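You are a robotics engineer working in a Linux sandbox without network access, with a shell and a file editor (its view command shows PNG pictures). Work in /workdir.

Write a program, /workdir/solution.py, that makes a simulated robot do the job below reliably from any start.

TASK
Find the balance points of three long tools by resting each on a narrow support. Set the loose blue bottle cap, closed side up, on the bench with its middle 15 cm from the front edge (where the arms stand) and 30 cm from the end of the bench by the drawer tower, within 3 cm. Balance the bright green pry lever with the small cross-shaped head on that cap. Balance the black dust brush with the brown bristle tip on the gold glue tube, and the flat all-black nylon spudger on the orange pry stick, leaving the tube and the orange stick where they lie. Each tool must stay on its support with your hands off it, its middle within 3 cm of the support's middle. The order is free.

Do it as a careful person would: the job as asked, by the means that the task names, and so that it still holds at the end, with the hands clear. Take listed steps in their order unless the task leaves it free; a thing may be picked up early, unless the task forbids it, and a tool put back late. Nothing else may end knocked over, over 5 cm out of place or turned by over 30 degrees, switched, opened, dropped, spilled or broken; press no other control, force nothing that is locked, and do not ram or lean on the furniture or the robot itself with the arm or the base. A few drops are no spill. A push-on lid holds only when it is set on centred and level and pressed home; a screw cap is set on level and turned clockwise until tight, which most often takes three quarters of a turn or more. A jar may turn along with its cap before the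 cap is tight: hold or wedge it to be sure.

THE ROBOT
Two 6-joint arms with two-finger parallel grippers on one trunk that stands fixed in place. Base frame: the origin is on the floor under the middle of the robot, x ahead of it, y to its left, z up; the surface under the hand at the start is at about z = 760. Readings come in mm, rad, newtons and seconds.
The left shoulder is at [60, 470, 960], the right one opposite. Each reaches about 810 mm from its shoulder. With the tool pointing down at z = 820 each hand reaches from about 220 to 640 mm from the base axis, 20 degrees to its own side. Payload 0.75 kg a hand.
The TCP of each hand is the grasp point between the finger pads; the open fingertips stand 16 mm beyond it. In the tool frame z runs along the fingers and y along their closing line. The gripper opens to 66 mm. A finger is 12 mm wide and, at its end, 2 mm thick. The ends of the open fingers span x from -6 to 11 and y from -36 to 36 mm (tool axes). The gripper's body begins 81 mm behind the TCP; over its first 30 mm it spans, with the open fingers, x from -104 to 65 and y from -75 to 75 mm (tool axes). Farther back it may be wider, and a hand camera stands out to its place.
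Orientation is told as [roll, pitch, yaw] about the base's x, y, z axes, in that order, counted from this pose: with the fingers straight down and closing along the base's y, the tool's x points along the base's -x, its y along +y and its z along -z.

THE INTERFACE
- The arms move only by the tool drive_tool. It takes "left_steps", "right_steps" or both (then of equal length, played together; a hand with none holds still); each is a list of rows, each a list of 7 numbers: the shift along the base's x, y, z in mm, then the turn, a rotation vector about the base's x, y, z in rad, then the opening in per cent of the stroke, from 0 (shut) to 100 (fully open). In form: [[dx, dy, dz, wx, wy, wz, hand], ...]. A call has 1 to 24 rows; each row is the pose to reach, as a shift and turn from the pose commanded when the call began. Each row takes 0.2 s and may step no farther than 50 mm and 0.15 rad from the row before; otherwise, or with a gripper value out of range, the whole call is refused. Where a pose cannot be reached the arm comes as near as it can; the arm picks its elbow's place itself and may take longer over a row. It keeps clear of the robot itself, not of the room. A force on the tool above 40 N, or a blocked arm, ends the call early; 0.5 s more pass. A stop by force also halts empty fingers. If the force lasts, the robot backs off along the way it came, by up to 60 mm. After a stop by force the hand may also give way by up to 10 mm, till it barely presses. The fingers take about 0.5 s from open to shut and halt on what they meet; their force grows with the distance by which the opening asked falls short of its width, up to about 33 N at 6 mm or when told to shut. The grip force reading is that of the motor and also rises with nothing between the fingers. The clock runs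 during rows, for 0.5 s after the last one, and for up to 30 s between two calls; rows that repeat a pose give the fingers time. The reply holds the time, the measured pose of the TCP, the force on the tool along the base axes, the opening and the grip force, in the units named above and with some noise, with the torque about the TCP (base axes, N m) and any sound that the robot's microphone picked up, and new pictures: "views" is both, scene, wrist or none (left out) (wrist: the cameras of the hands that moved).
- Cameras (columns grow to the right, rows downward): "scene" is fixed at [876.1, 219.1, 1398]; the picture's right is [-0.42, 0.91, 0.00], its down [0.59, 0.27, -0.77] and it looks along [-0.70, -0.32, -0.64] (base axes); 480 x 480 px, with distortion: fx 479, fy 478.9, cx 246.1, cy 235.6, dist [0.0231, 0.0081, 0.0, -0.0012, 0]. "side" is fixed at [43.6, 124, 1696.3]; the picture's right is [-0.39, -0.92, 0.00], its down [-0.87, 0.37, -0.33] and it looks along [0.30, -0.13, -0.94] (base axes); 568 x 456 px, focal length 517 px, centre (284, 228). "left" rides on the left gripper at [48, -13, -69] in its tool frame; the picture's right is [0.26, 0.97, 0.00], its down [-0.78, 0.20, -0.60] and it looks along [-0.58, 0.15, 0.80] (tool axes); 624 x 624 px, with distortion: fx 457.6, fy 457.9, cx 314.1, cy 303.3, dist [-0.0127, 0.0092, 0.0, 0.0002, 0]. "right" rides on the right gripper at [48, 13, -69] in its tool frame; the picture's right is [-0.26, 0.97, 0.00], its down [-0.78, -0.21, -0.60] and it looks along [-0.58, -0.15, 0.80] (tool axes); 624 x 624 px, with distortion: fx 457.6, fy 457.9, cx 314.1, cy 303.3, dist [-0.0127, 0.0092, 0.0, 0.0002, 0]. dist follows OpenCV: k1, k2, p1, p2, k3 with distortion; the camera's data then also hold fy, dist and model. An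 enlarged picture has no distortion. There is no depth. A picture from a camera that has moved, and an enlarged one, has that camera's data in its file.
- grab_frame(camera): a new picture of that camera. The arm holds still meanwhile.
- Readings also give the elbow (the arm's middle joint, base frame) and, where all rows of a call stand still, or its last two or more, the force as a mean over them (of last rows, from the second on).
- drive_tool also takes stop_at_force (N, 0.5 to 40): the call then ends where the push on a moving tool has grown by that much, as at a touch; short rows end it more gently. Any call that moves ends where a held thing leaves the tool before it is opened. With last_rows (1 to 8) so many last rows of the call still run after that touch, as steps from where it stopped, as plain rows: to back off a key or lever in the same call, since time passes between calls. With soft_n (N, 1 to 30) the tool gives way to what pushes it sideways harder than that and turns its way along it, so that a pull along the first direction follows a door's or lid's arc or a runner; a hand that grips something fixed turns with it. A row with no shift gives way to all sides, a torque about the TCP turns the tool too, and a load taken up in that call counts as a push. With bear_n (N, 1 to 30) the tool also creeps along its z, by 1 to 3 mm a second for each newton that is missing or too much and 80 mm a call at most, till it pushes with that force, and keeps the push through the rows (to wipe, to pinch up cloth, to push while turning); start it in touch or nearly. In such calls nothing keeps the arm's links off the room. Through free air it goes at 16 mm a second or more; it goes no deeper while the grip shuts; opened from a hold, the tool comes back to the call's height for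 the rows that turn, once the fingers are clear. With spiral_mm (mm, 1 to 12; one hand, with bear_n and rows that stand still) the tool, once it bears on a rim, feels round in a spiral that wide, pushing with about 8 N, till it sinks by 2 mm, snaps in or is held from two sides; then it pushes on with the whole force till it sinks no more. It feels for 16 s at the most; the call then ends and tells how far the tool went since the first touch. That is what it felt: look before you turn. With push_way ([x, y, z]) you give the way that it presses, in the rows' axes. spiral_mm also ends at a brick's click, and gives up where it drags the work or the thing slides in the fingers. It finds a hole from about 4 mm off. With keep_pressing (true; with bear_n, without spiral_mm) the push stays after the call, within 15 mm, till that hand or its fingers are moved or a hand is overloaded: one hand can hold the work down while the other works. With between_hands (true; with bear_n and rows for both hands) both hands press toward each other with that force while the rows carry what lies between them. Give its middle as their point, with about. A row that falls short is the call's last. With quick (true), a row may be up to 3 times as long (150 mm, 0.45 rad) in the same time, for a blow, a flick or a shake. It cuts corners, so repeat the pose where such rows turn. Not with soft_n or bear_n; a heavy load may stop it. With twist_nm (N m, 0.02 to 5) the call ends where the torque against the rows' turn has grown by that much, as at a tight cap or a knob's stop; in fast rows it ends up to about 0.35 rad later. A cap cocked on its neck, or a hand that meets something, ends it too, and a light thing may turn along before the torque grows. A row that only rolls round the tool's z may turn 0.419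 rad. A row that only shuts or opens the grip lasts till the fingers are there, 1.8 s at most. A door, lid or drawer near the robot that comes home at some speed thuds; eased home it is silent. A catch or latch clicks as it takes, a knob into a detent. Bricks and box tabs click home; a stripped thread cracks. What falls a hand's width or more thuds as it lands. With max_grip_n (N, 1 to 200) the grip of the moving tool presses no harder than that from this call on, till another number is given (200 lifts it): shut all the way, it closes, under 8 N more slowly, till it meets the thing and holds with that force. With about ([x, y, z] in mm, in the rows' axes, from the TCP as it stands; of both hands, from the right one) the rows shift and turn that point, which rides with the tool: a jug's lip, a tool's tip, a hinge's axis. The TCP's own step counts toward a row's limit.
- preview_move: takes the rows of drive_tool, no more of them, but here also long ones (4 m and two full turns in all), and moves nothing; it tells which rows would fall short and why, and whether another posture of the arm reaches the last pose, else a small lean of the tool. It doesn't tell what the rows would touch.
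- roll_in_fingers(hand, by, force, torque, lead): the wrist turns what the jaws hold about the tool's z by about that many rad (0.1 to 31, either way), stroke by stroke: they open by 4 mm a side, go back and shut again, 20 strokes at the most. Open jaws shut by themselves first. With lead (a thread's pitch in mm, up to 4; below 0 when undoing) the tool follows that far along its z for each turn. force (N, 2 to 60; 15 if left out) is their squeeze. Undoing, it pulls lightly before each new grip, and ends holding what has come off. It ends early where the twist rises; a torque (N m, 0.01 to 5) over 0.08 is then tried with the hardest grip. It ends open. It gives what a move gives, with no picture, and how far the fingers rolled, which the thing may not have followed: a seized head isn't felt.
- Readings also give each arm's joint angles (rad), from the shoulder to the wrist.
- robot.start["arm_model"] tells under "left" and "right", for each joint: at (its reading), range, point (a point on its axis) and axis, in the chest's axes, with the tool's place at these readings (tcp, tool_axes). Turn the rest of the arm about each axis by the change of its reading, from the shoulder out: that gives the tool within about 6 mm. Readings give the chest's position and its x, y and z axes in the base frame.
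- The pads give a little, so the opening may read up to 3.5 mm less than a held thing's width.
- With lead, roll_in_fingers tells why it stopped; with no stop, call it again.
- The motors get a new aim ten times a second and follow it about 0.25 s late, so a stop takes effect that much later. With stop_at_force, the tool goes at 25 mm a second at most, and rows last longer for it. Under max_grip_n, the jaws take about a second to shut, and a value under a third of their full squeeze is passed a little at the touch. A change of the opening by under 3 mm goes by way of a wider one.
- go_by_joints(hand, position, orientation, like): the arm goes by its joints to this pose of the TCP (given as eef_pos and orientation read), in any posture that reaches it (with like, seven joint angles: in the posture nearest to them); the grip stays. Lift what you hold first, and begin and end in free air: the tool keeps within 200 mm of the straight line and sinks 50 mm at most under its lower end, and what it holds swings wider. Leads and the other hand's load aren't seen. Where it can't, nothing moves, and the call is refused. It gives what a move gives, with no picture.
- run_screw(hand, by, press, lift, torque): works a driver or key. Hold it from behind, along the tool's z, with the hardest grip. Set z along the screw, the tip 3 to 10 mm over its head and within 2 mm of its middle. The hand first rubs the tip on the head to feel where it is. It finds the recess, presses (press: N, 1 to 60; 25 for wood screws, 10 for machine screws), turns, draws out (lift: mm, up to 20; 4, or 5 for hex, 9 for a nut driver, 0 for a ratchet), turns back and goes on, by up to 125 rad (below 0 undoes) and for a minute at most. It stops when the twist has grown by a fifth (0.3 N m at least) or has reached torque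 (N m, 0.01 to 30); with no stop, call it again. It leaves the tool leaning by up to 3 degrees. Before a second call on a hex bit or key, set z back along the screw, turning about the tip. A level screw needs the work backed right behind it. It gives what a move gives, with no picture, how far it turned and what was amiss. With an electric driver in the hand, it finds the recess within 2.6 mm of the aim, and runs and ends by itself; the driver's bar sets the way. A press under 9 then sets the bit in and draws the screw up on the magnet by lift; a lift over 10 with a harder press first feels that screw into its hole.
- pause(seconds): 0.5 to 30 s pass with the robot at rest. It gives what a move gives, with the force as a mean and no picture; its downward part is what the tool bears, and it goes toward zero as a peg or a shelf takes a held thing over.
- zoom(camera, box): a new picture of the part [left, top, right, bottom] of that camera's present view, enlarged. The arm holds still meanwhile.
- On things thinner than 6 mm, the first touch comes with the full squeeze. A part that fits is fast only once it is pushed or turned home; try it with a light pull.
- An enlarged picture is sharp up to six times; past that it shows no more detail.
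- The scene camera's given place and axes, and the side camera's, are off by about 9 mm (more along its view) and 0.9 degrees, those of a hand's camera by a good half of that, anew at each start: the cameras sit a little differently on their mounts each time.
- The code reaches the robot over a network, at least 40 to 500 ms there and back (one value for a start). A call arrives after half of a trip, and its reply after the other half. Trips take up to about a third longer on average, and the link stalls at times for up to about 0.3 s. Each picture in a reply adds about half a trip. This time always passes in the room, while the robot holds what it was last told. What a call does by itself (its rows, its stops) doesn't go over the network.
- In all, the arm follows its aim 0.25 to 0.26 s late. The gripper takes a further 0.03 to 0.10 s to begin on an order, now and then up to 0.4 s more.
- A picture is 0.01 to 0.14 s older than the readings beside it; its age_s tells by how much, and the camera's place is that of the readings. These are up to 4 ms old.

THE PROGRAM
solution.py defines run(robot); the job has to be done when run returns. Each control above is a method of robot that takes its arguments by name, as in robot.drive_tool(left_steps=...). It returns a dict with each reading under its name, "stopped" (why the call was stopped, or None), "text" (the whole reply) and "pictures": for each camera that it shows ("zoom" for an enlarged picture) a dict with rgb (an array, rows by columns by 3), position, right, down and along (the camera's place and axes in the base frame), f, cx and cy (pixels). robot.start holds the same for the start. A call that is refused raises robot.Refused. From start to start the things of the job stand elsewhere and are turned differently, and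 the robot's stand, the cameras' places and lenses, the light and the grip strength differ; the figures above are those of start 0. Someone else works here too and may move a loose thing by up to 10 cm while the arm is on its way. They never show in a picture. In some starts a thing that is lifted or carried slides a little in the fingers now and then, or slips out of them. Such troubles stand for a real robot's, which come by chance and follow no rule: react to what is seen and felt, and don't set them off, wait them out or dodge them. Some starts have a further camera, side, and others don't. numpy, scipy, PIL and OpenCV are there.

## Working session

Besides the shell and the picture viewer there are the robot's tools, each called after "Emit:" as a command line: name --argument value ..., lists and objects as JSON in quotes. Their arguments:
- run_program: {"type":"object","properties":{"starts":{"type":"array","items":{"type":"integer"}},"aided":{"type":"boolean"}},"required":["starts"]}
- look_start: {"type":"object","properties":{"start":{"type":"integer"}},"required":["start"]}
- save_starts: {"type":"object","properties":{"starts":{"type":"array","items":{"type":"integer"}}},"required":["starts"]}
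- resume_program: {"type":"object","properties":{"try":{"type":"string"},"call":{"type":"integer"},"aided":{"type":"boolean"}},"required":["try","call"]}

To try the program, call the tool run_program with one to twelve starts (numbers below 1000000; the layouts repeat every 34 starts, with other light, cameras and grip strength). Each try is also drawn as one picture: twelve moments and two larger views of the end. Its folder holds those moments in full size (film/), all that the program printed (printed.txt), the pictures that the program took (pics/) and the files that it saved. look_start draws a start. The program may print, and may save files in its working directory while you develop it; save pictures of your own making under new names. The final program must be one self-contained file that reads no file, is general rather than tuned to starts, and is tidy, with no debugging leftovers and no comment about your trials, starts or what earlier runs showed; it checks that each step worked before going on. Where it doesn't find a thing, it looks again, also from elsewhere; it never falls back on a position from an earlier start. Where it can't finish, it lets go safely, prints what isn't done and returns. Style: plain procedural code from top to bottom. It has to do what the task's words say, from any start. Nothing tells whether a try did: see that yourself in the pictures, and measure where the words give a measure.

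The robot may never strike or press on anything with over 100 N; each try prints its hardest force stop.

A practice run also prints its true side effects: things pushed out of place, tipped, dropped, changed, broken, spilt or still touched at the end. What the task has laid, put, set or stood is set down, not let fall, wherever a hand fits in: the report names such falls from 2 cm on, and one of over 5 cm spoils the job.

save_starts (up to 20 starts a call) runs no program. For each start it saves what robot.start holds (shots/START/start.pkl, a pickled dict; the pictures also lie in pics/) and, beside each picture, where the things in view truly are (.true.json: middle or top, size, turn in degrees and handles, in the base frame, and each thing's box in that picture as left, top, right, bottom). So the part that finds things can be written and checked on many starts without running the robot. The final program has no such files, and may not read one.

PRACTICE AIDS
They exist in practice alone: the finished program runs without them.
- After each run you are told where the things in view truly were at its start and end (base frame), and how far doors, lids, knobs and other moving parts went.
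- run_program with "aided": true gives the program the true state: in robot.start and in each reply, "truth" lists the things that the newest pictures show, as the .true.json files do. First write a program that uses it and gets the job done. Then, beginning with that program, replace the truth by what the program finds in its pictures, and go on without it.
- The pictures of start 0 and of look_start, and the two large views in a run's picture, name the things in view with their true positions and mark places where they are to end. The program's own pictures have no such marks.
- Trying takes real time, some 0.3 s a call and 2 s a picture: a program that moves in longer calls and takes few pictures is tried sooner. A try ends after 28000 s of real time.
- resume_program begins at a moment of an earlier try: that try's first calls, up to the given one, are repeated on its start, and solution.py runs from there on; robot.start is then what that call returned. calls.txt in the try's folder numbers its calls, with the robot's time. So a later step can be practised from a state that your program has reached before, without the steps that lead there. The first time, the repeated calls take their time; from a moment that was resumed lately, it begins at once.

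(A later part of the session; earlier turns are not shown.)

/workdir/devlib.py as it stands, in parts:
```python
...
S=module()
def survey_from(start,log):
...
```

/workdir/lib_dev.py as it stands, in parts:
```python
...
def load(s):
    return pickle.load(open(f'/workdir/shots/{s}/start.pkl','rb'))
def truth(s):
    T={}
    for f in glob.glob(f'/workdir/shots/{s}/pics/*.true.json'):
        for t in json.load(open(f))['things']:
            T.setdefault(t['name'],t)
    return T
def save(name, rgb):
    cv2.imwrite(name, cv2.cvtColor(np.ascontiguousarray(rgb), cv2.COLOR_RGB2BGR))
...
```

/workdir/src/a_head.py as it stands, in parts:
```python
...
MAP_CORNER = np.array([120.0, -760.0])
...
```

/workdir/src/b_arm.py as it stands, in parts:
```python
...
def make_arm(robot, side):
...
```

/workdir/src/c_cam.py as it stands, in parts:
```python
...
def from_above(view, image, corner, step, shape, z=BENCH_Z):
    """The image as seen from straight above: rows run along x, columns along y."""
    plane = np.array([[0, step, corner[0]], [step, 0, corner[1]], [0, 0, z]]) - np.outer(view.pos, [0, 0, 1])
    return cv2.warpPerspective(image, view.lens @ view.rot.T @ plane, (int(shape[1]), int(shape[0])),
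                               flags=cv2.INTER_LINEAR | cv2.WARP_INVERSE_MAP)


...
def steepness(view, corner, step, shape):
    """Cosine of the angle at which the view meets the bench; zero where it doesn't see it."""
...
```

```bash
cd /workdir && cat src/c_cam.py devlib.py lib_dev.py t7.py src/z_survey_test.py
```

```text
# ---------------------------------------------------------------- hand cameras

def make_view(arm, reply):
    """An undistorted hand picture with the tool pose that was read beside it."""
    picture = reply["pictures"][arm.side]
    lens = np.array([[picture["f"], 0, picture["cx"]], [0, picture.get("fy", picture["f"]), picture["cy"]],
                     [0, 0, 1.0]])
    rgb = cv2.undistort(np.asarray(picture["rgb"], np.uint8), lens, np.array(picture.get("dist", [0.0] * 5), float))
    axes = turn(turn_vector(np.array([picture["right"], picture["down"], picture["along"]]).T))
    if arm.mount is None:
        arm.mount = (arm.rot.T @ (picture["position"] - arm.pos), arm.rot.T @ axes)
    return SimpleNamespace(arm=arm, lens=lens, rgb=rgb, log=np.log(rgb.astype(np.float32) + 12), width=arm.width,
                           read_tip=arm.pos + arm.rot @ TIP, read_rot=arm.rot, free=None)


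def set_pose(view, shift, twist):
    """Place the camera, given how far the fingertips truly are from their reading."""
    offset, axes = view.arm.mount
    view.shift, view.twist = shift, twist
    tool = twist @ view.read_rot
    view.pos, view.rot = view.read_tip + shift + tool @ (offset - TIP), tool @ axes


def pixels(lens, pos, rot, points):
    rays = (points - pos) @ rot @ lens.T
    return rays[..., :2] / np.maximum(rays[..., 2:], 1.0)


def project(view, points):
    return pixels(view.lens, view.pos, view.rot, np.asarray(points, float))


def on_bench(view, image_points, z=BENCH_Z):
    rays = np.c_[image_points, np.ones(len(image_points))] @ np.linalg.inv(view.lens).T @ view.rot.T
    return view.pos + rays * (z - view.pos[2]) / np.minimum(rays[:, 2:], -0.05)


def sample(image, image_points):
    points = np.asarray(image_points, np.float32)
    flat = points.reshape(-1, points.shape[-2], 2)
    values = cv2.remap(image, flat, None, cv2.INTER_LINEAR)
    return values.reshape(points.shape[:-1] + image.shape[2:])


def from_above(view, image, corner, step, shape, z=BENCH_Z):
    """The image as seen from straight above: rows run along x, columns along y."""
    plane = np.array([[0, step, corner[0]], [step, 0, corner[1]], [0, 0, z]]) - np.outer(view.pos, [0, 0, 1])
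    return cv2.warpPerspective(image, view.lens @ view.rot.T @ plane, (int(shape[1]), int(shape[0])),
                               flags=cv2.INTER_LINEAR | cv2.WARP_INVERSE_MAP)


def finger_edges(width, side, length):
    """The edges of one finger in the tool frame: tip, outer near, inner far, inner near, outer far."""
    near, far = np.array([4.95, side * width / 2, 16.0]), np.array([-4.95, side * width / 2, 16.0])
    outer = np.array([0.0, side * 1.93, 0.0])
    return np.array([(near, far)] + [(start, start + length * np.array([dx, side * dy, -1.0])) for start, dx, dy in (
        (near + outer, 0.198, 0.448), (far, -0.359, 0.101), (near, 0.198, 0.101), (far + outer, -0.359, 0.448))])


def mask_fingers(view):
    """Mark the pixels that aren't hidden by the fingers."""
    free = np.ones(view.rgb.shape[:2], np.uint8)
    for side in (-1, 1):
        corners = pixels(view.lens, *view.arm.mount, finger_edges(view.width, side, 60.0).reshape(-1, 3))
        cv2.fillConvexPoly(free, cv2.convexHull(np.clip(corners, -5000, 5000).astype(np.int32)), 0)
    if view.width < 30:
        free[int(corners[0, 1]) + 70:] = 0
    view.free = cv2.erode(free, np.ones((9, 9), np.uint8), borderType=cv2.BORDER_CONSTANT, borderValue=0)


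def find_mount(arm, views):
    """Find where the camera sits on the hand from the outline of the open fingers."""
    lens, (offset, axes) = views[0].lens, arm.mount
    bright = np.max([cv2.GaussianBlur(view.log.max(axis=2), (0, 0), 0.8) for view in views], axis=0)
    parts = np.linspace(0.1, 0.9, 14)[:, None]
    edges = [(edge, side) for side in (-1, 1) for edge in finger_edges(views[0].width, side, 17.0)[:3]]
    points = np.concatenate([a + parts * (b - a) for (a, b), _ in edges])
    normals = []
    for (a, b), side in edges:
        ends = pixels(lens, offset, axes, np.array([a, b, finger_edges(views[0].width, side, 17.0).mean((0, 1))]))
        normal = unit((ends[1] - ends[0])[::-1] * [1, -1])
        normals += [normal * np.sign(normal @ (ends[0] - ends[2]))] * len(parts)
    normals = np.array(normals)

    grid = np.mgrid[-18:18.1:1.2, -18:18.1:1.2, -18:18.1:1.5].reshape(3, -1).T
    places = pixels(lens, offset + grid[:, None], axes, points)
    soft = cv2.GaussianBlur(bright, (0, 0), 2.5)
    rise = np.clip(sample(soft, places + 4 * normals) - sample(soft, places - 4 * normals), -0.6, 0.6)
    fit = np.r_[offset + grid[rise.mean(axis=1).argmax()], 0.0, 0.0, 0.0]

    for reach in (8.0, 3.0):
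        steps = np.arange(-reach, reach + 0.1, 0.25)
        lines = pixels(lens, fit[:3], turn(fit[3:]) @ axes, points)[:, None] + steps[:, None] * normals[:, None]
        rise = sample(bright, lines + normals[:, None]) - sample(bright, lines - normals[:, None])
        seen = lines[np.arange(len(lines)), rise.argmax(axis=1)]

        def misses(x):
            off = ((pixels(lens, x[:3], turn(x[3:]) @ axes, points) - seen) * normals).sum(axis=1)
            return np.r_[off, x[3:] / 0.01]

        fit = least_squares(misses, fit, loss="cauchy").x
    arm.mount = (fit[:3], turn(fit[3:]) @ axes)
    return np.mean(np.abs(misses(fit)[:-3]) < 1.5) > 0.7


# ---------------------------------------------------------------- the bench map

def footprint(view, step):
    """First pixel and shape of the part of the map that the view shows from not too flat an angle."""
    rows, columns = view.rgb.shape[:2]
    rim = on_bench(view, np.array([(u, v) for u in (0, columns) for v in (0, rows / 2, rows)], float))[:, :2]
    reach = 1.2 * (view.pos[2] - BENCH_Z)
    low = np.maximum(np.maximum(rim.min(axis=0), view.pos[:2] - reach), MAP_CORNER)
    high = np.minimum(np.minimum(rim.max(axis=0), view.pos[:2] + reach), MAP_CORNER + MAP_SIZE)
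    first = np.ceil((low - MAP_CORNER) / step).astype(int)
    return first, np.maximum(((high - MAP_CORNER) / step).astype(int) - first, 1)


def steepness(view, corner, step, shape):
    """Cosine of the angle at which the view meets the bench; zero where it doesn't see it."""
    height = view.pos[2] - BENCH_Z
    x, y = (np.arange(n, dtype=np.float32) * step + corner[i] - view.pos[i] for i, n in enumerate(shape))
    ahead = x[:, None] * view.rot[0, 2] + y * view.rot[1, 2] > height * view.rot[2, 2]
    free = from_above(view, view.free * 255, corner, step, shape) > 250
    return (height / np.sqrt(x[:, None] ** 2 + y ** 2 + height ** 2) * (free & ahead)).astype(np.float32)


def grain(view):
    """The fine pattern of the cloth in this view, from above, with its weight and place in the map."""
    first, shape = footprint(view, GRAIN_STEP)
    corner = MAP_CORNER + first * GRAIN_STEP
    blur = max(0.3, 0.45 * GRAIN_STEP * view.lens[0, 0] / (view.pos[2] - BENCH_Z))
    flat = from_above(view, cv2.GaussianBlur(view.log.mean(axis=2), (0, 0), blur), corner, GRAIN_STEP, shape)
    cosine = steepness(view, corner, GRAIN_STEP, shape)
    seen = (cosine > 0.62).astype(np.float32)

    def smooth(image, sigma):
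        return cv2.GaussianBlur(image * seen, (0, 0), sigma) / (cv2.GaussianBlur(seen, (0, 0), sigma) + 1e-6)

    pattern = smooth(flat, 1.2) - smooth(flat, 3.6)
    pattern *= seen / (np.sqrt(smooth(pattern ** 2, 4.0)) + 1e-3)
    return SimpleNamespace(pattern=pattern, weight=seen * cosine ** 4, first=first)


def match_grain(one, other, search, half):
    """Pairs of map places at which patches of one show up in other, search mm off at most."""
    reach = int(search / GRAIN_STEP)
    stride = int(max(half * 0.7, np.sqrt((one.weight > 0).sum() / 350)))
    whole = cv2.erode((one.weight > 0).astype(np.uint8), np.ones((2 * half - 5,) * 2, np.uint8))
    wide = half + reach
    pairs = []
    for row in range(half, one.pattern.shape[0] - half, stride):
        for column in range(half, one.pattern.shape[1] - half, stride):
            i, j = one.first - other.first + (row, column)
            inside = wide <= i < other.pattern.shape[0] - wide and wide <= j < other.pattern.shape[1] - wide
            if not (inside and whole[row, column] and other.weight[i, j] > 0):
                continue
            score = cv2.matchTemplate(other.pattern[i - wide:i + wide + 1, j - wide:j + wide + 1],
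                                      one.pattern[row - half:row + half + 1, column - half:column + half + 1],
                                      cv2.TM_CCORR_NORMED)
            _, best, _, (v, u) = cv2.minMaxLoc(score)
            if best > 0.35 and 0 < u < 2 * reach and 0 < v < 2 * reach:
                below, above = score[[u - 1, u], [v, v - 1]], score[[u + 1, u], [v, v + 1]]
                peak = (u, v) + 0.5 * (above - below) / (2 * best - above - below + 1e-6) - reach
                pairs.append([one.first + (row, column), one.first + (row, column) + peak])
    pairs = MAP_CORNER + GRAIN_STEP * np.reshape(pairs, (-1, 2, 2))
    if len(pairs) < 8:
        return np.zeros((0, 2, 3))
    if len(pairs) < 60:
        _, agree = cv2.estimateAffine2D(pairs[:, 0].copy(), pairs[:, 1].copy(), ransacReprojThreshold=0.6)
    else:
        _, agree = cv2.findHomography(pairs[:, 0], pairs[:, 1], cv2.RANSAC, 0.6)
    pairs = pairs[agree.ravel() > 0] if agree is not None else pairs[:0]
    return np.concatenate([pairs, np.full((len(pairs), 2, 1), BENCH_Z)], axis=2)


def add_grain(bench, piece):
    part = tuple(slice(first, first + size) for first, size in zip(piece.first, piece.pattern.shape))
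    old = np.minimum(bench.weight[part], 2.0)
    bench.weight[part] = old + piece.weight
    bench.pattern[part] = (bench.pattern[part] * old + piece.pattern * piece.weight) / (bench.weight[part] + 1e-6)


def map_bench(views):
    """Adjust the survey's camera poses to each other and join their grain into one map."""
    def place(x):
        for view, error in zip(views, x[:-1].reshape(-1, 6)):
            set_pose(view, error[:3] + x[-1] * UP, turn(error[3:] / 100))

    def misses(x):
        place(x)
        gaps = np.concatenate([(project(b, on_bench(a, in_a)) - in_b).ravel() for a, b, in_a, in_b in links])
        return np.r_[softened(gaps / 0.5), x / 6.0]

    fit = np.zeros(6 * len(views) + 1)
    for search in (40.0, 8.0, 3.0):
        place(fit)
        pieces, links = [grain(view) for view in views], []
        for i, j in zip(*np.triu_indices(len(views), 1)):
            pairs = match_grain(pieces[i], pieces[j], search, 18)
            if len(pairs) >= 12:
                links.append((views[i], views[j], project(views[i], pairs[:, 0]), project(views[j], pairs[:, 1])))
        fit = least_squares(misses, fit, max_nfev=25).x
    place(fit)
    shape = (MAP_SIZE / GRAIN_STEP).astype(int)
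    bench = SimpleNamespace(pattern=np.zeros(shape, np.float32), weight=np.zeros(shape, np.float32),
                            first=np.zeros(2, int))
    for view in views:
        if any(view is link[0] or view is link[1] for link in links):
            add_grain(bench, grain(view))
            view.arm.shift, view.arm.twist = view.shift, view.twist
    return bench


def locate(bench, view):
    """Find the view's true pose on the map and correct its arm's readings by it."""
    arm = view.arm
    height = view.pos[2] - BENCH_Z
    fit = np.zeros(6)
    for search in (4.0 + height / 18, 2.5):
        piece = grain(view)
        pairs = match_grain(piece, bench, search, 16 if height > 170 else 12)
        if len(pairs) < 9:
            set_pose(view, arm.shift, arm.twist)
            return False
        seen = project(view, pairs[:, 0])

        def misses(x):
            set_pose(view, arm.shift + x[:3], turn(x[3:] / 100) @ arm.twist)
            gaps = (on_bench(view, seen) - pairs[:, 1])[:, :2].ravel()
            return np.r_[softened(gaps / 0.3), x / [3, 3, 2, 0.7, 0.7, 1]]

        fit = least_squares(misses, fit).x
        misses(fit)
    arm.shift, arm.twist = view.shift, view.twist
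    if height > 130 and arm.held is None:
        add_grain(bench, grain(view))
    return True

import pickle, types, numpy as np, cv2, time, glob
from lib_dev import *
np.set_printoptions(precision=2,suppress=True,linewidth=200)
def module(*parts):
    m=types.ModuleType('sol'); src=''.join(open(f).read() for f in sorted(glob.glob('/workdir/src/[a-y]_*.py')))
    open('/tmp/sol_dev.py','w').write(src)
    exec(compile(src,'/tmp/sol_dev.py','exec'),m.__dict__); return m
S=module()
def survey_from(start,log):
    rb=types.SimpleNamespace(start=start)
    arms={h:S.make_arm(rb,h) for h in ('left','right')}
    V=[]
    for h,r in log:
        S.read_arm(arms[h],r); V.append(S.make_view(arms[h],r))
    for h,a in arms.items():
        vs=[v for v in V if v.arm is a]
        if vs:
            m0=a.mount; ok=S.find_mount(a,vs); print(h,ok,a.mount[0]-m0[0],S.turn_vector(a.mount[1]@m0[1].T)*57.3)
    for v in V: S.mask_fingers(v)
    return arms,V,S.map_bench(V)
import pickle, json, glob, os, numpy as np, cv2
def load(s):
    return pickle.load(open(f'/workdir/shots/{s}/start.pkl','rb'))
def truth(s):
    T={}
    for f in glob.glob(f'/workdir/shots/{s}/pics/*.true.json'):
        for t in json.load(open(f))['things']:
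            T.setdefault(t['name'],t)
    return T
def save(name, rgb):
    cv2.imwrite(name, cv2.cvtColor(np.ascontiguousarray(rgb), cv2.COLOR_RGB2BGR))
def grid(ims, cols, size=None):
    if size: ims=[cv2.resize(i,size,interpolation=cv2.INTER_AREA) for i in ims]
    h=max(i.shape[0] for i in ims); w=max(i.shape[1] for i in ims)
    rows=(len(ims)+cols-1)//cols
    G=np.zeros((rows*h,cols*w,3),np.uint8)
    for k,i in enumerate(ims):
        G[k//cols*h:k//cols*h+i.shape[0],k%cols*w:k%cols*w+i.shape[1]]=i
    return G
from devlib import *
for s in (6,7):
    log=pickle.load(open(f'runs/006_start{s}/log.pkl','rb'))
    t=time.time(); arms,V,bench=survey_from(load(s),log); print(time.time()-t)
    for v in V:
        sh,tw=v.shift,v.twist; v.arm.shift=sh+[3,-2,1]; v.arm.twist=S.turn([.01,-.01,.01])@tw; S.set_pose(v,v.arm.shift,v.arm.twist)
        t=time.time(); ok=S.locate(bench,v)
        print(v.arm.side,sh,S.turn_vector(tw)*57.3,ok,v.shift-sh,round(time.time()-t,2))
    save(f'v/a.png',grid([v.rgb//2+(v.rgb//2)*v.free[...,None] for v in V],4,(400,400)))
import pickle
def run(robot):
    LOG=[]
    L,R=make_arm(robot,'left'),make_arm(robot,'right')
    def go(arm,p,yaw,pitch,tag='',**k):
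        r=move(arm,np.array(p,float),hand_axes(yaw,pitch),**k); t,a=fingertips(arm)
        print(arm.side,tag,p,(t-p).round(1),(turn_vector(a@hand_axes(yaw,pitch).T)*1000).round(0),(arm.friction*1000).round(0).T.tolist(),r['stopped'])
        if k.get('views'): LOG.append((arm.side,{k:v for k,v in r.items() if k!='text'}))
    for arm in (L,R):
        t,a=fingertips(arm); move(arm,np.r_[t[:2],max(t[2],985)],a)
    go(L,(320,330,975),0,.45,views='wrist')
    for p,yaw,pitch in (((320,-430,975),0,.45),((320,-300,975),0,.45),((320,-170,975),0,.45),((330,-70,955),.5,.3)):
        go(R,p,yaw,pitch,views='wrist')
    go(R,(340,-300,975),0,0)
    for p,yaw,pitch in (((320,200,975),0,.45),((310,90,965),0,.4),((330,60,955),-.5,.3)):
        go(L,p,yaw,pitch,views='wrist')
    if TEST:
        for p in ((350,150,850),(350,150,850),(350,150,820),(352,150,820),(352,153,820),(350,150,818),(350,150,821),(350,150,815),(350,150,814),(350,150,813),(349,150,813),(350,150,850)):
            go(L,p,0,0,pace=10 if p[2]<840 else 30)
    pickle.dump(LOG,open('log.pkl','wb'))
TEST=True
```

```bash
cd /workdir && cat > t8.py <<'EOF'
from devlib import *
def mosaic(V, step=1.0):
    shape=(S.MAP_SIZE/step).astype(int)
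    best=np.zeros(shape,np.float32); out=np.zeros((*shape,3),np.uint8)
    for v in V:
        w=S.steepness(v,S.MAP_CORNER,step,shape)
        im=S.from_above(v,cv2.GaussianBlur(v.rgb,(0,0),.5),S.MAP_CORNER,step,shape)
        m=(w>best)&(w>.5); out[m]=im[m]; best=np.maximum(best,w)
    return out
ims=[]
for s in (6,7):
    log=pickle.load(open(f'runs/006_start{s}/log.pkl','rb'))
    arms,V,bench=survey_from(load(s),log)
    m=mosaic(V)
    for n,t in truth(s).items():
        p=t.get('middle') or t.get('top')
        print(n,{k:v for k,v in t.items() if k not in('name','box')})
        if p: cv2.circle(m,(int(p[1]-S.MAP_CORNER[1]),int(p[0]-S.MAP_CORNER[0])),2,(255,0,0),-1)
    ims.append(m[::-1,::-1])
save('v/a.png',np.vstack(ims))
EOF
python t8.py
```

```text
left True [-7.28 -2.05  1.65] [-0.04 -0.22 -0.98]
right True [-8.94 -1.33  6.64] [ 0.56 -0.39 -0.01]
bottle cap {'centre': [520.0, -160.0, 768.0], 'size': [32.0, 32.0, 16.0], 'yaw': -90.0, 'tilt': 0, 'foot_top_z': [760.0, 776.0]}
repair bench {'top': [460.0, 360.0, 760.0], 'size': [1580.0, 360.0], 'yaw': -90.0}
pry lever {'centre': [406.0, -305.0, 762.0], 'size': [19.0, 98.0, 5.0], 'yaw': -90.0, 'tilt': 0, 'foot_top_z': [760.0, 765.0]}
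dust brush {'centre': [426.0, 69.0, 764.0], 'size': [7.0, 175.0, 8.0], 'yaw': -90.0, 'tilt': 0, 'foot_top_z': [760.0, 768.0]}
glue tube {'centre': [441.0, -43.0, 769.0], 'size': [28.0, 18.0, 93.0], 'yaw': 0.0, 'tilt': 90, 'foot_top_z': [760.0, 778.0]}
nylon spudger {'centre': [361.0, 108.0, 762.0], 'size': [7.0, 146.0, 4.0], 'yaw': -90.0, 'tilt': 0, 'foot_top_z': [760.0, 764.0]}
pry stick {'centre': [300.0, 207.0, 761.0], 'size': [11.0, 80.0, 3.0], 'yaw': 122.0, 'tilt': 0, 'foot_top_z': [760.0, 763.0]}
glue cap {'centre': [441.0, -2.0, 769.0], 'size': [12.0, 12.0, 21.0], 'yaw': 0.0, 'tilt': 90, 'foot_top_z': [763.0, 775.0]}
screw dish {'centre': [565.0, 125.0, 767.0], 'size': [80.0, 78.0, 14.0], 'yaw': -90.0, 'tilt': 0, 'foot_top_z': [760.0, 774.0]}
temperature dial {'centre': [663.0, 22.0, 790.0], 'handles': [[660.0, 22.0, 790.0]], 'moves': 'turns', 'axis': [1.0, 0.03, 0.0], 'pivot': [675.0, 22.0, 790.0], 'now': 0.0, 'shut_open': [0.0, 120.0]}
warming plate switch {'centre': [672.0, -15.0, 791.0], 'moves': 'turns', 'axis': [-0.03, 1.0, 0.0], 'pivot': [674.0, -15.0, 791.0], 'now': -12.0, 'shut_open': [-12.0, 12.0]}
charger switch {'centre': [614.0, -166.0, 783.0], 'moves': 'turns', 'axis': [0.05, 1.0, 0.0], 'pivot': [616.0, -166.0, 783.0], 'now': -12.0, 'shut_open': [-12.0, 12.0]}
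warming plate {'centre': [780.0, 40.0, 795.0], 'size': [140.0, 210.0, 70.0], 'yaw': -88.0, 'tilt': 0, 'foot_top_z': [760.0, 830.0]}
left True [-6.13 -3.71 -4.  ] [ 0.08 -0.25 -0.13]
right True [-2.25 -3.15  5.77] [-0.   -0.2   0.29]
bottle cap {'centre': [470.0, -210.0, 768.0], 'size': [32.0, 32.0, 16.0], 'yaw': -90.0, 'tilt': 0, 'foot_top_z': [760.0, 776.0]}
repair bench {'top': [410.0, 310.0, 760.0], 'size': [1580.0, 360.0], 'yaw': -90.0}
pry lever {'centre': [394.0, -266.0, 762.0], 'size': [19.0, 98.0, 5.0], 'yaw': -90.0, 'tilt': 0, 'foot_top_z': [760.0, 765.0]}
dust brush {'centre': [353.0, 126.0, 764.0], 'size': [7.0, 175.0, 8.0], 'yaw': -90.0, 'tilt': 0, 'foot_top_z': [760.0, 768.0]}
glue tube {'centre': [391.0, -93.0, 769.0], 'size': [28.0, 18.0, 93.0], 'yaw': 0.0, 'tilt': 90, 'foot_top_z': [760.0, 778.0]}
nylon spudger {'centre': [265.0, 105.0, 762.0], 'size': [7.0, 146.0, 4.0], 'yaw': -90.0, 'tilt': 0, 'foot_top_z': [760.0, 764.0]}
pry stick {'centre': [243.0, 215.0, 761.0], 'size': [11.0, 80.0, 3.0], 'yaw': 108.0, 'tilt': 0, 'foot_top_z': [760.0, 763.0]}
glue cap {'centre': [391.0, -52.0, 769.0], 'size': [12.0, 12.0, 21.0], 'yaw': 0.0, 'tilt': 90, 'foot_top_z': [763.0, 775.0]}
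screw dish {'centre': [515.0, 75.0, 767.0], 'size': [80.0, 78.0, 14.0], 'yaw': -90.0, 'tilt': 0, 'foot_top_z': [760.0, 774.0]}
charger switch {'centre': [564.0, -216.0, 783.0], 'moves': 'turns', 'axis': [0.05, 1.0, 0.0], 'pivot': [566.0, -216.0, 783.0], 'now': -12.0, 'shut_open': [-12.0, 12.0]}
water bottle {'centre': [521.0, -444.0, 844.0], 'size': [62.0, 62.0, 168.0], 'yaw': 143.0, 'tilt': 0, 'foot_top_z': [760.0, 928.0]}
screen cloth {'centre': [569.0, -327.0, 763.0], 'corners': [[639.0, -385.0, 763.0], [623.0, -258.0, 763.0], [496.0, -268.0, 763.0], [511.0, -395.0, 765.0]], 'top_z': 765.0, 'own_corners': [[496.0, -268.0, 763.0], [511.0, -395.0, 765.0], [639.0, -385.0, 763.0], [623.0, -258.0, 763.0]], 'lies_open': 1.0}
temperature dial {'centre': [613.0, -28.0, 790.0], 'handles': [[610.0, -28.0, 790.0]], 'moves': 'turns', 'axis': [1.0, 0.03, 0.0], 'pivot': [625.0, -28.0, 790.0], 'now': 0.0, 'shut_open': [0.0, 120.0]}
warming plate switch {'centre': [622.0, -65.0, 791.0], 'moves': 'turns', 'axis': [-0.03, 1.0, 0.0], 'pivot': [624.0, -65.0, 791.0], 'now': -12.0, 'shut_open': [-12.0, 12.0]}
battery charger {'centre': [640.0, -190.0, 787.0], 'size': [100.0, 140.0, 54.0], 'yaw': -93.0, 'tilt': 0, 'foot_top_z': [760.0, 814.0]}
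battery clip {'centre': [672.0, -192.0, 813.0], 'handles': [[650.0, -191.0, 820.0]], 'moves': 'turns', 'axis': [0.05, 1.0, 0.0], 'pivot': [702.0, -193.0, 810.0], 'now': -0.0, 'shut_open': [0.0, 100.0]}
```

View /workdir/v/a.png

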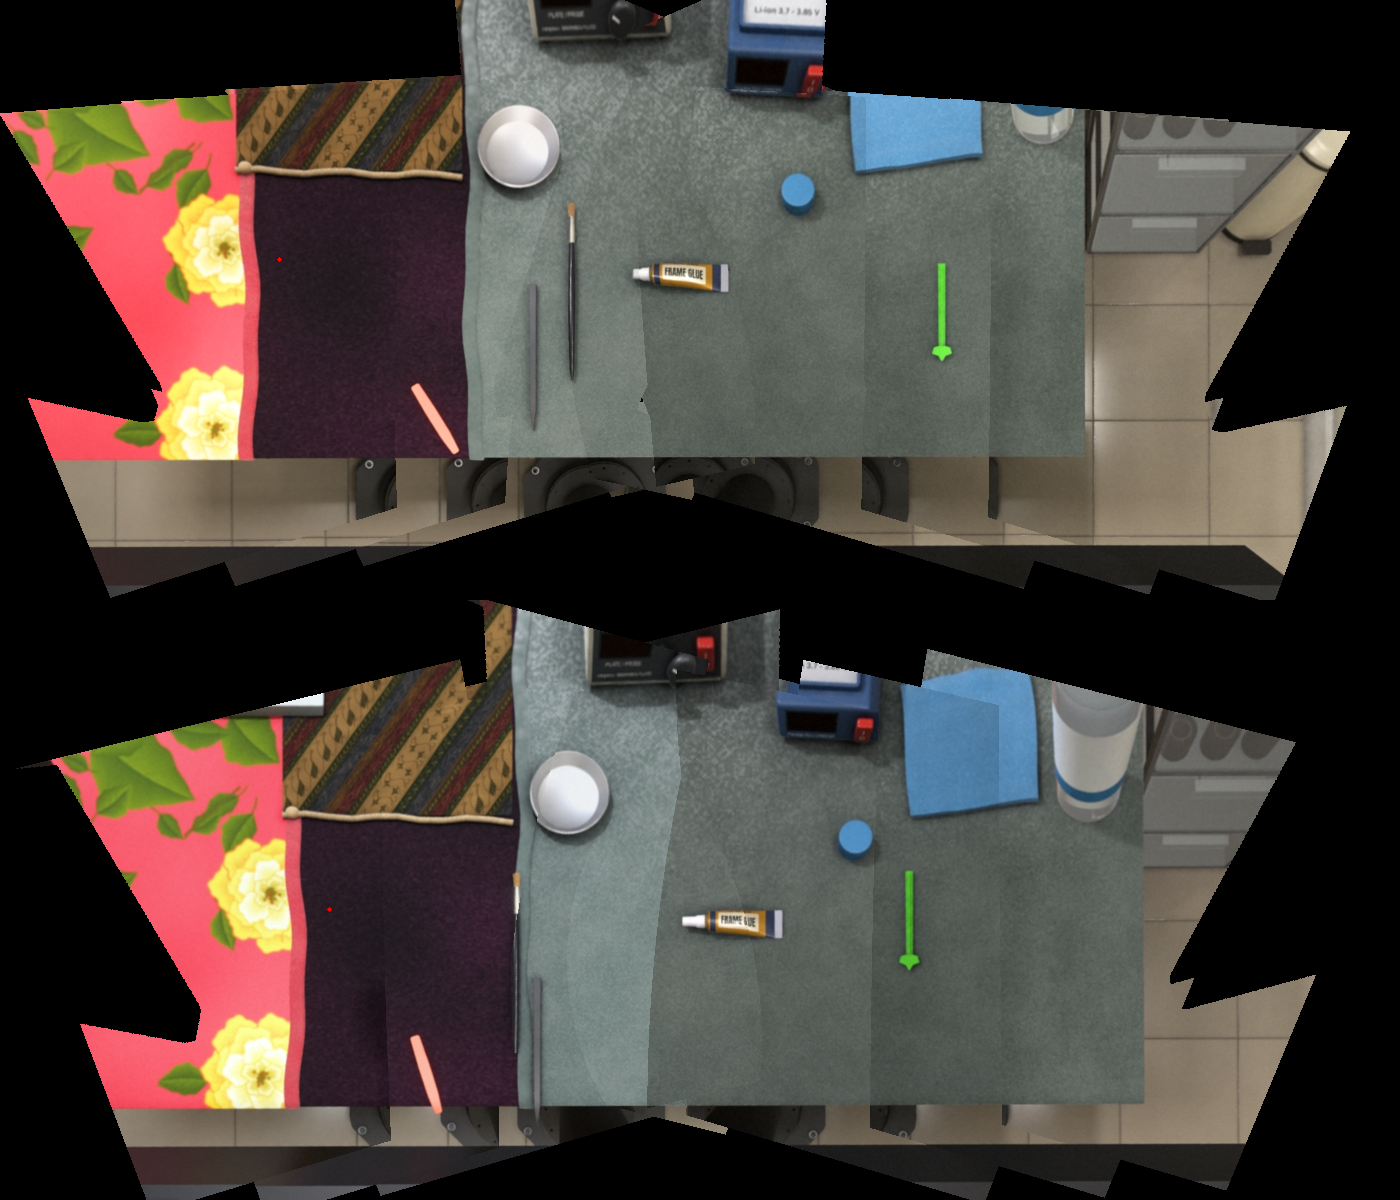

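```bash
cd /workdir && cat > t9.py <<'EOF'
from devlib import *
st=load(0); rb=types.SimpleNamespace(start=st)
for h in ('left','right'):
    a=S.make_arm(rb,h)
    print(h,a.zero,a.q); print(a.limits.T); print(a.points); print(a.axes); print(a.tcp)
print(st['arm_model']['left'].keys())
for s in range(34):
    T=truth(s); c=lambda n:[int(v) for v in T[n]['centre'][:2]] if n in T else None
    print(s,'cap',c('bottle cap'),'lev',c('pry lever'),'br',c('dust brush'),'tube',c('glue tube'),'sp',c('nylon spudger'),'st',c('pry stick'),T['pry stick']['yaw'] if 'pry stick' in T else None)
EOF
python t9.py
```

```text
left [0.94 0.45 1.1  0.   1.61 0.93] [0.94 0.45 1.1  0.   1.61 0.94]
[[-3.05 -1.82  0.03 -3.05 -1.83 -3.05]
 [ 3.05  1.22  3.11  3.05  2.2   3.05]]
[[  59.99  469.99  912.1 ]
 [  59.99  469.99  960.1 ]
 [ 168.36  322.27 1205.  ]
 [ 286.63  160.94 1209.4 ]
 [ 345.82   80.33 1211.7 ]
 [ 344.82   81.53 1106.9 ]]
[[ 0.    0.   -1.  ]
 [ 0.81  0.59  0.  ]
 [ 0.81  0.59  0.  ]
 [-0.59  0.81 -0.02]
 [ 0.81  0.59 -0.  ]
 [ 0.01 -0.01  1.  ]]
[ 343.92   82.53 1011.9 ]
right [ 0.75  0.32  1.45 -0.    1.39  0.75] [0.75 0.32 1.45 0.   1.39 0.75]
[[-3.05 -1.82  0.03 -3.05 -1.83 -3.05]
 [ 3.05  1.22  3.11  3.05  2.2   3.05]]
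[[  59.81 -470.01  912.  ]
 [  59.81 -470.01  960.1 ]
 [ 170.03 -366.83 1226.1 ]
 [ 313.15 -232.76 1186.9 ]
 [ 384.77 -165.68 1167.3 ]
 [ 383.87 -166.68 1062.6 ]]
[[ 0.    0.    1.  ]
 [-0.68  0.73  0.  ]
 [-0.68  0.73  0.  ]
 [ 0.72  0.67 -0.2 ]
 [-0.68  0.73 -0.  ]
 [-0.01 -0.01 -1.  ]]
[ 383.07 -167.48  967.6 ]
dict_keys(['at', 'range', 'point', 'axis', 'slides', 'tcp', 'tool_axes'])
0 cap [470, -160] lev [406, -352] br [286, 107] tube [391, -43] sp [285, 138] st [400, 201] -155.0
1 cap [470, -210] lev [422, -325] br [431, -16] tube [391, -93] sp [308, 132] st [312, 256] 81.0
2 cap [520, -160] lev [363, -339] br [355, 42] tube [441, -43] sp [379, 72] st [386, 349] -26.0
3 cap [520, -160] lev [388, -261] br [521, 49] tube [441, -43] sp [435, 197] st [458, 329] 149.0
4 cap [470, -210] lev [265, -381] br [444, 16] tube [391, -93] sp [277, 73] st [481, 258] -10.0
5 cap [520, -210] lev [407, -354] br [476, -2] tube [441, -93] sp [407, 218] st [474, 139] 35.0
6 cap [520, -160] lev [406, -305] br [426, 69] tube [441, -43] sp [361, 108] st [300, 207] 122.0
7 cap [470, -210] lev [394, -266] br [353, 126] tube [391, -93] sp [265, 105] st [243, 215] 108.0
8 cap [520, -60] lev [294, -173] br [462, 128] tube [441, 57] sp [378, 191] st [352, 297] 176.0
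9 cap [520, -160] lev [365, -272] br [374, 46] tube [441, -43] sp [393, 105] st [490, 278] -71.0
10 cap [470, -210] lev [436, -293] br [334, 55] tube [391, -93] sp [295, 142] st [433, 154] -40.0
11 cap [470, -210] lev [247, -333] br [339, 107] tube [391, -93] sp [363, 68] st [398, 297] 103.0
12 cap [470, -210] lev [332, -333] br [324, 1] tube [391, -93] sp [349, 37] st [271, 211] -126.0
13 cap [470, -210] lev [435, -253] br [356, 78] tube [391, -93] sp [281, 212] st [446, 184] -143.0
14 cap [520, -210] lev [471, -255] br [477, -16] tube [441, -93] sp [358, 198] st [381, 282] -156.0
15 cap [520, -160] lev [386, -362] br [399, 46] tube [441, -43] sp [339, 110] st [423, 175] -78.0
16 cap [520, -160] lev [401, -298] br [342, 40] tube [441, -43] sp [356, 127] st [473, 202] -37.0
17 cap [470, -210] lev [293, -276] br [337, 36] tube [391, -93] sp [344, 214] st [253, 125] 65.0
18 cap [520, -160] lev [465, -297] br [422, 89] tube [441, -43] sp [316, 25] st [403, 205] -167.0
19 cap [470, -210] lev [350, -368] br [497, -25] tube [391, -93] sp [281, 62] st [263, 262] -4.0
20 cap [520, -160] lev [491, -277] br [323, -18] tube [441, -43] sp [421, 65] st [417, 186] 51.0
21 cap [470, -210] lev [327, -302] br [413, -9] tube [391, -93] sp [266, 90] st [300, 261] -84.0
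22 cap [470, -210] lev [292, -319] br [287, -2] tube [391, -93] sp [278, 197] st [405, 283] 98.0
23 cap [470, -210] lev [354, -251] br [313, 10] tube [391, -93] sp [308, 219] st [292, 72] 11.0
24 cap [520, -160] lev [364, -279] br [325, 94] tube [441, -43] sp [330, 195] st [328, 298] -147.0
25 cap [520, -160] lev [425, -270] br [325, -58] tube [441, -43] sp [408, 125] st [407, 258] -114.0
26 cap [470, -210] lev [250, -368] br [287, 77] tube [391, -93] sp [312, 125] st [467, 213] 142.0
27 cap [470, -210] lev [340, -295] br [476, -5] tube [391, -93] sp [320, 216] st [291, 179] 78.0
28 cap [520, -160] lev [483, -314] br [364, 26] tube [441, -43] sp [379, 95] st [331, 176] -61.0
29 cap [470, -210] lev [376, -319] br [305, 32] tube [391, -93] sp [269, 54] st [377, 250] -28.0
30 cap [520, -260] lev [439, -445] br [325, -6] tube [441, -143] sp [422, 52] st [398, 183] 110.0
31 cap [520, -160] lev [440, -294] br [539, 60] tube [441, -43] sp [370, 110] st [491, 207] 175.0
32 cap [520, -160] lev [477, -317] br [388, 42] tube [441, -43] sp [416, 153] st [347, 259] -40.0
33 cap [520, -210] lev [371, -288] br [514, -10] tube [441, -93] sp [325, 42] st [468, 200] 31.0
```

```bash
cd /workdir && cat > t9.py <<'EOF'
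from devlib import *
names=set()
for s in range(34):
    T=truth(s); c=lambda n:[int(v) for v in T[n]['centre'][:2]] if n in T else None
    names|=set(T)
    b=T['repair bench']['top']
    print(s,'front',b[0]-200,'end',b[1]-810,'lev',c('pry lever'),'bottle',c('water bottle'),'cloth',c('screen cloth'),'chg',c('battery charger'))
print(names)
T=truth(0)
for n,t in T.items(): print(n,{k:v for k,v in t.items() if k in('centre','size','top','foot_top_z')})
EOF
python t9.py
```

```text
0 front 210.0 end -450.0 lev [406, -352] bottle [527, -402] cloth [569, -277] chg [640, -140]
1 front 210.0 end -500.0 lev [422, -325] bottle [562, -453] cloth [569, -327] chg [640, -190]
2 front 260.0 end -450.0 lev [363, -339] bottle [600, -403] cloth [619, -277] chg None
3 front 260.0 end -450.0 lev [388, -261] bottle [576, -399] cloth [619, -277] chg [690, -140]
4 front 210.0 end -500.0 lev [265, -381] bottle [520, -438] cloth [569, -327] chg [640, -190]
5 front 260.0 end -500.0 lev [407, -354] bottle [615, -457] cloth [619, -327] chg [690, -190]
6 front 260.0 end -450.0 lev [406, -305] bottle None cloth None chg None
7 front 210.0 end -500.0 lev [394, -266] bottle [521, -444] cloth [569, -327] chg [640, -190]
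8 front 260.0 end -350.0 lev [294, -173] bottle [624, -292] cloth [619, -177] chg [690, -40]
9 front 260.0 end -450.0 lev [365, -272] bottle [606, -406] cloth [619, -277] chg None
10 front 210.0 end -500.0 lev [436, -293] bottle [532, -452] cloth [569, -327] chg [640, -190]
11 front 210.0 end -500.0 lev [247, -333] bottle [522, -458] cloth [569, -327] chg [640, -190]
12 front 210.0 end -500.0 lev [332, -333] bottle [551, -452] cloth [569, -327] chg [640, -190]
13 front 210.0 end -500.0 lev [435, -253] bottle [561, -454] cloth [569, -327] chg [640, -190]
14 front 260.0 end -500.0 lev [471, -255] bottle [577, -452] cloth [619, -327] chg [690, -190]
15 front 260.0 end -450.0 lev [386, -362] bottle [579, -403] cloth [619, -277] chg None
16 front 260.0 end -450.0 lev [401, -298] bottle None cloth None chg None
17 front 210.0 end -500.0 lev [293, -276] bottle [541, -446] cloth [569, -327] chg [640, -190]
18 front 260.0 end -450.0 lev [465, -297] bottle [579, -406] cloth [619, -277] chg None
19 front 210.0 end -500.0 lev [350, -368] bottle [543, -447] cloth [569, -327] chg [640, -190]
20 front 260.0 end -450.0 lev [491, -277] bottle [604, -405] cloth [619, -277] chg [690, -140]
21 front 210.0 end -500.0 lev [327, -302] bottle [566, -452] cloth [569, -327] chg [640, -190]
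22 front 210.0 end -500.0 lev [292, -319] bottle [551, -449] cloth [569, -327] chg [640, -190]
23 front 210.0 end -500.0 lev [354, -251] bottle [540, -446] cloth [569, -327] chg [640, -190]
24 front 260.0 end -450.0 lev [364, -279] bottle [604, -399] cloth [619, -277] chg [690, -140]
25 front 260.0 end -450.0 lev [425, -270] bottle [568, -409] cloth [619, -277] chg [690, -140]
26 front 210.0 end -500.0 lev [250, -368] bottle [530, -452] cloth [569, -327] chg [640, -190]
27 front 210.0 end -500.0 lev [340, -295] bottle [531, -437] cloth [569, -327] chg [640, -190]
28 front 260.0 end -450.0 lev [483, -314] bottle [626, -389] cloth [619, -277] chg [690, -140]
29 front 210.0 end -500.0 lev [376, -319] bottle [528, -452] cloth [569, -327] chg [640, -190]
30 front 260.0 end -550.0 lev [439, -445] bottle [580, -507] cloth [619, -377] chg [690, -240]
31 front 260.0 end -450.0 lev [440, -294] bottle [591, -401] cloth [619, -277] chg [690, -140]
32 front 260.0 end -450.0 lev [477, -317] bottle [589, -408] cloth [619, -277] chg [690, -140]
33 front 260.0 end -500.0 lev [371, -288] bottle [620, -458] cloth [619, -327] chg [690, -190]
{'battery clip', 'screw dish', 'glue tube', 'bottle cap', 'battery charger', 'bath lid', 'start key', 'dust brush', 'repair bench', 'pry stick', 'warming plate', 'nylon spudger', 'pry lever', 'glue cap', 'water bottle', 'charger switch', 'screen cloth', 'temperature dial', 'warming plate switch'}
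bottle cap {'centre': [470.0, -160.0, 768.0], 'size': [32.0, 32.0, 16.0], 'foot_top_z': [760.0, 776.0]}
repair bench {'top': [410.0, 360.0, 760.0], 'size': [1580.0, 360.0]}
pry lever {'centre': [406.0, -352.0, 762.0], 'size': [19.0, 98.0, 5.0], 'foot_top_z': [760.0, 765.0]}
dust brush {'centre': [286.0, 107.0, 764.0], 'size': [7.0, 175.0, 8.0], 'foot_top_z': [760.0, 768.0]}
glue tube {'centre': [391.0, -43.0, 769.0], 'size': [28.0, 18.0, 93.0], 'foot_top_z': [760.0, 778.0]}
nylon spudger {'centre': [285.0, 138.0, 762.0], 'size': [7.0, 146.0, 4.0], 'foot_top_z': [760.0, 764.0]}
pry stick {'centre': [400.0, 201.0, 761.0], 'size': [11.0, 80.0, 3.0], 'foot_top_z': [760.0, 763.0]}
charger switch {'centre': [564.0, -166.0, 783.0]}
glue cap {'centre': [391.0, -2.0, 769.0], 'size': [12.0, 12.0, 21.0], 'foot_top_z': [763.0, 775.0]}
screen cloth {'centre': [569.0, -277.0, 763.0]}
screw dish {'centre': [515.0, 125.0, 767.0], 'size': [80.0, 78.0, 14.0], 'foot_top_z': [760.0, 774.0]}
water bottle {'centre': [527.0, -402.0, 844.0], 'size': [62.0, 62.0, 168.0], 'foot_top_z': [760.0, 928.0]}
battery charger {'centre': [640.0, -140.0, 787.0], 'size': [100.0, 140.0, 54.0], 'foot_top_z': [760.0, 814.0]}
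battery clip {'centre': [672.0, -142.0, 813.0]}
warming plate switch {'centre': [622.0, -15.0, 791.0]}
temperature dial {'centre': [613.0, 22.0, 790.0]}
```

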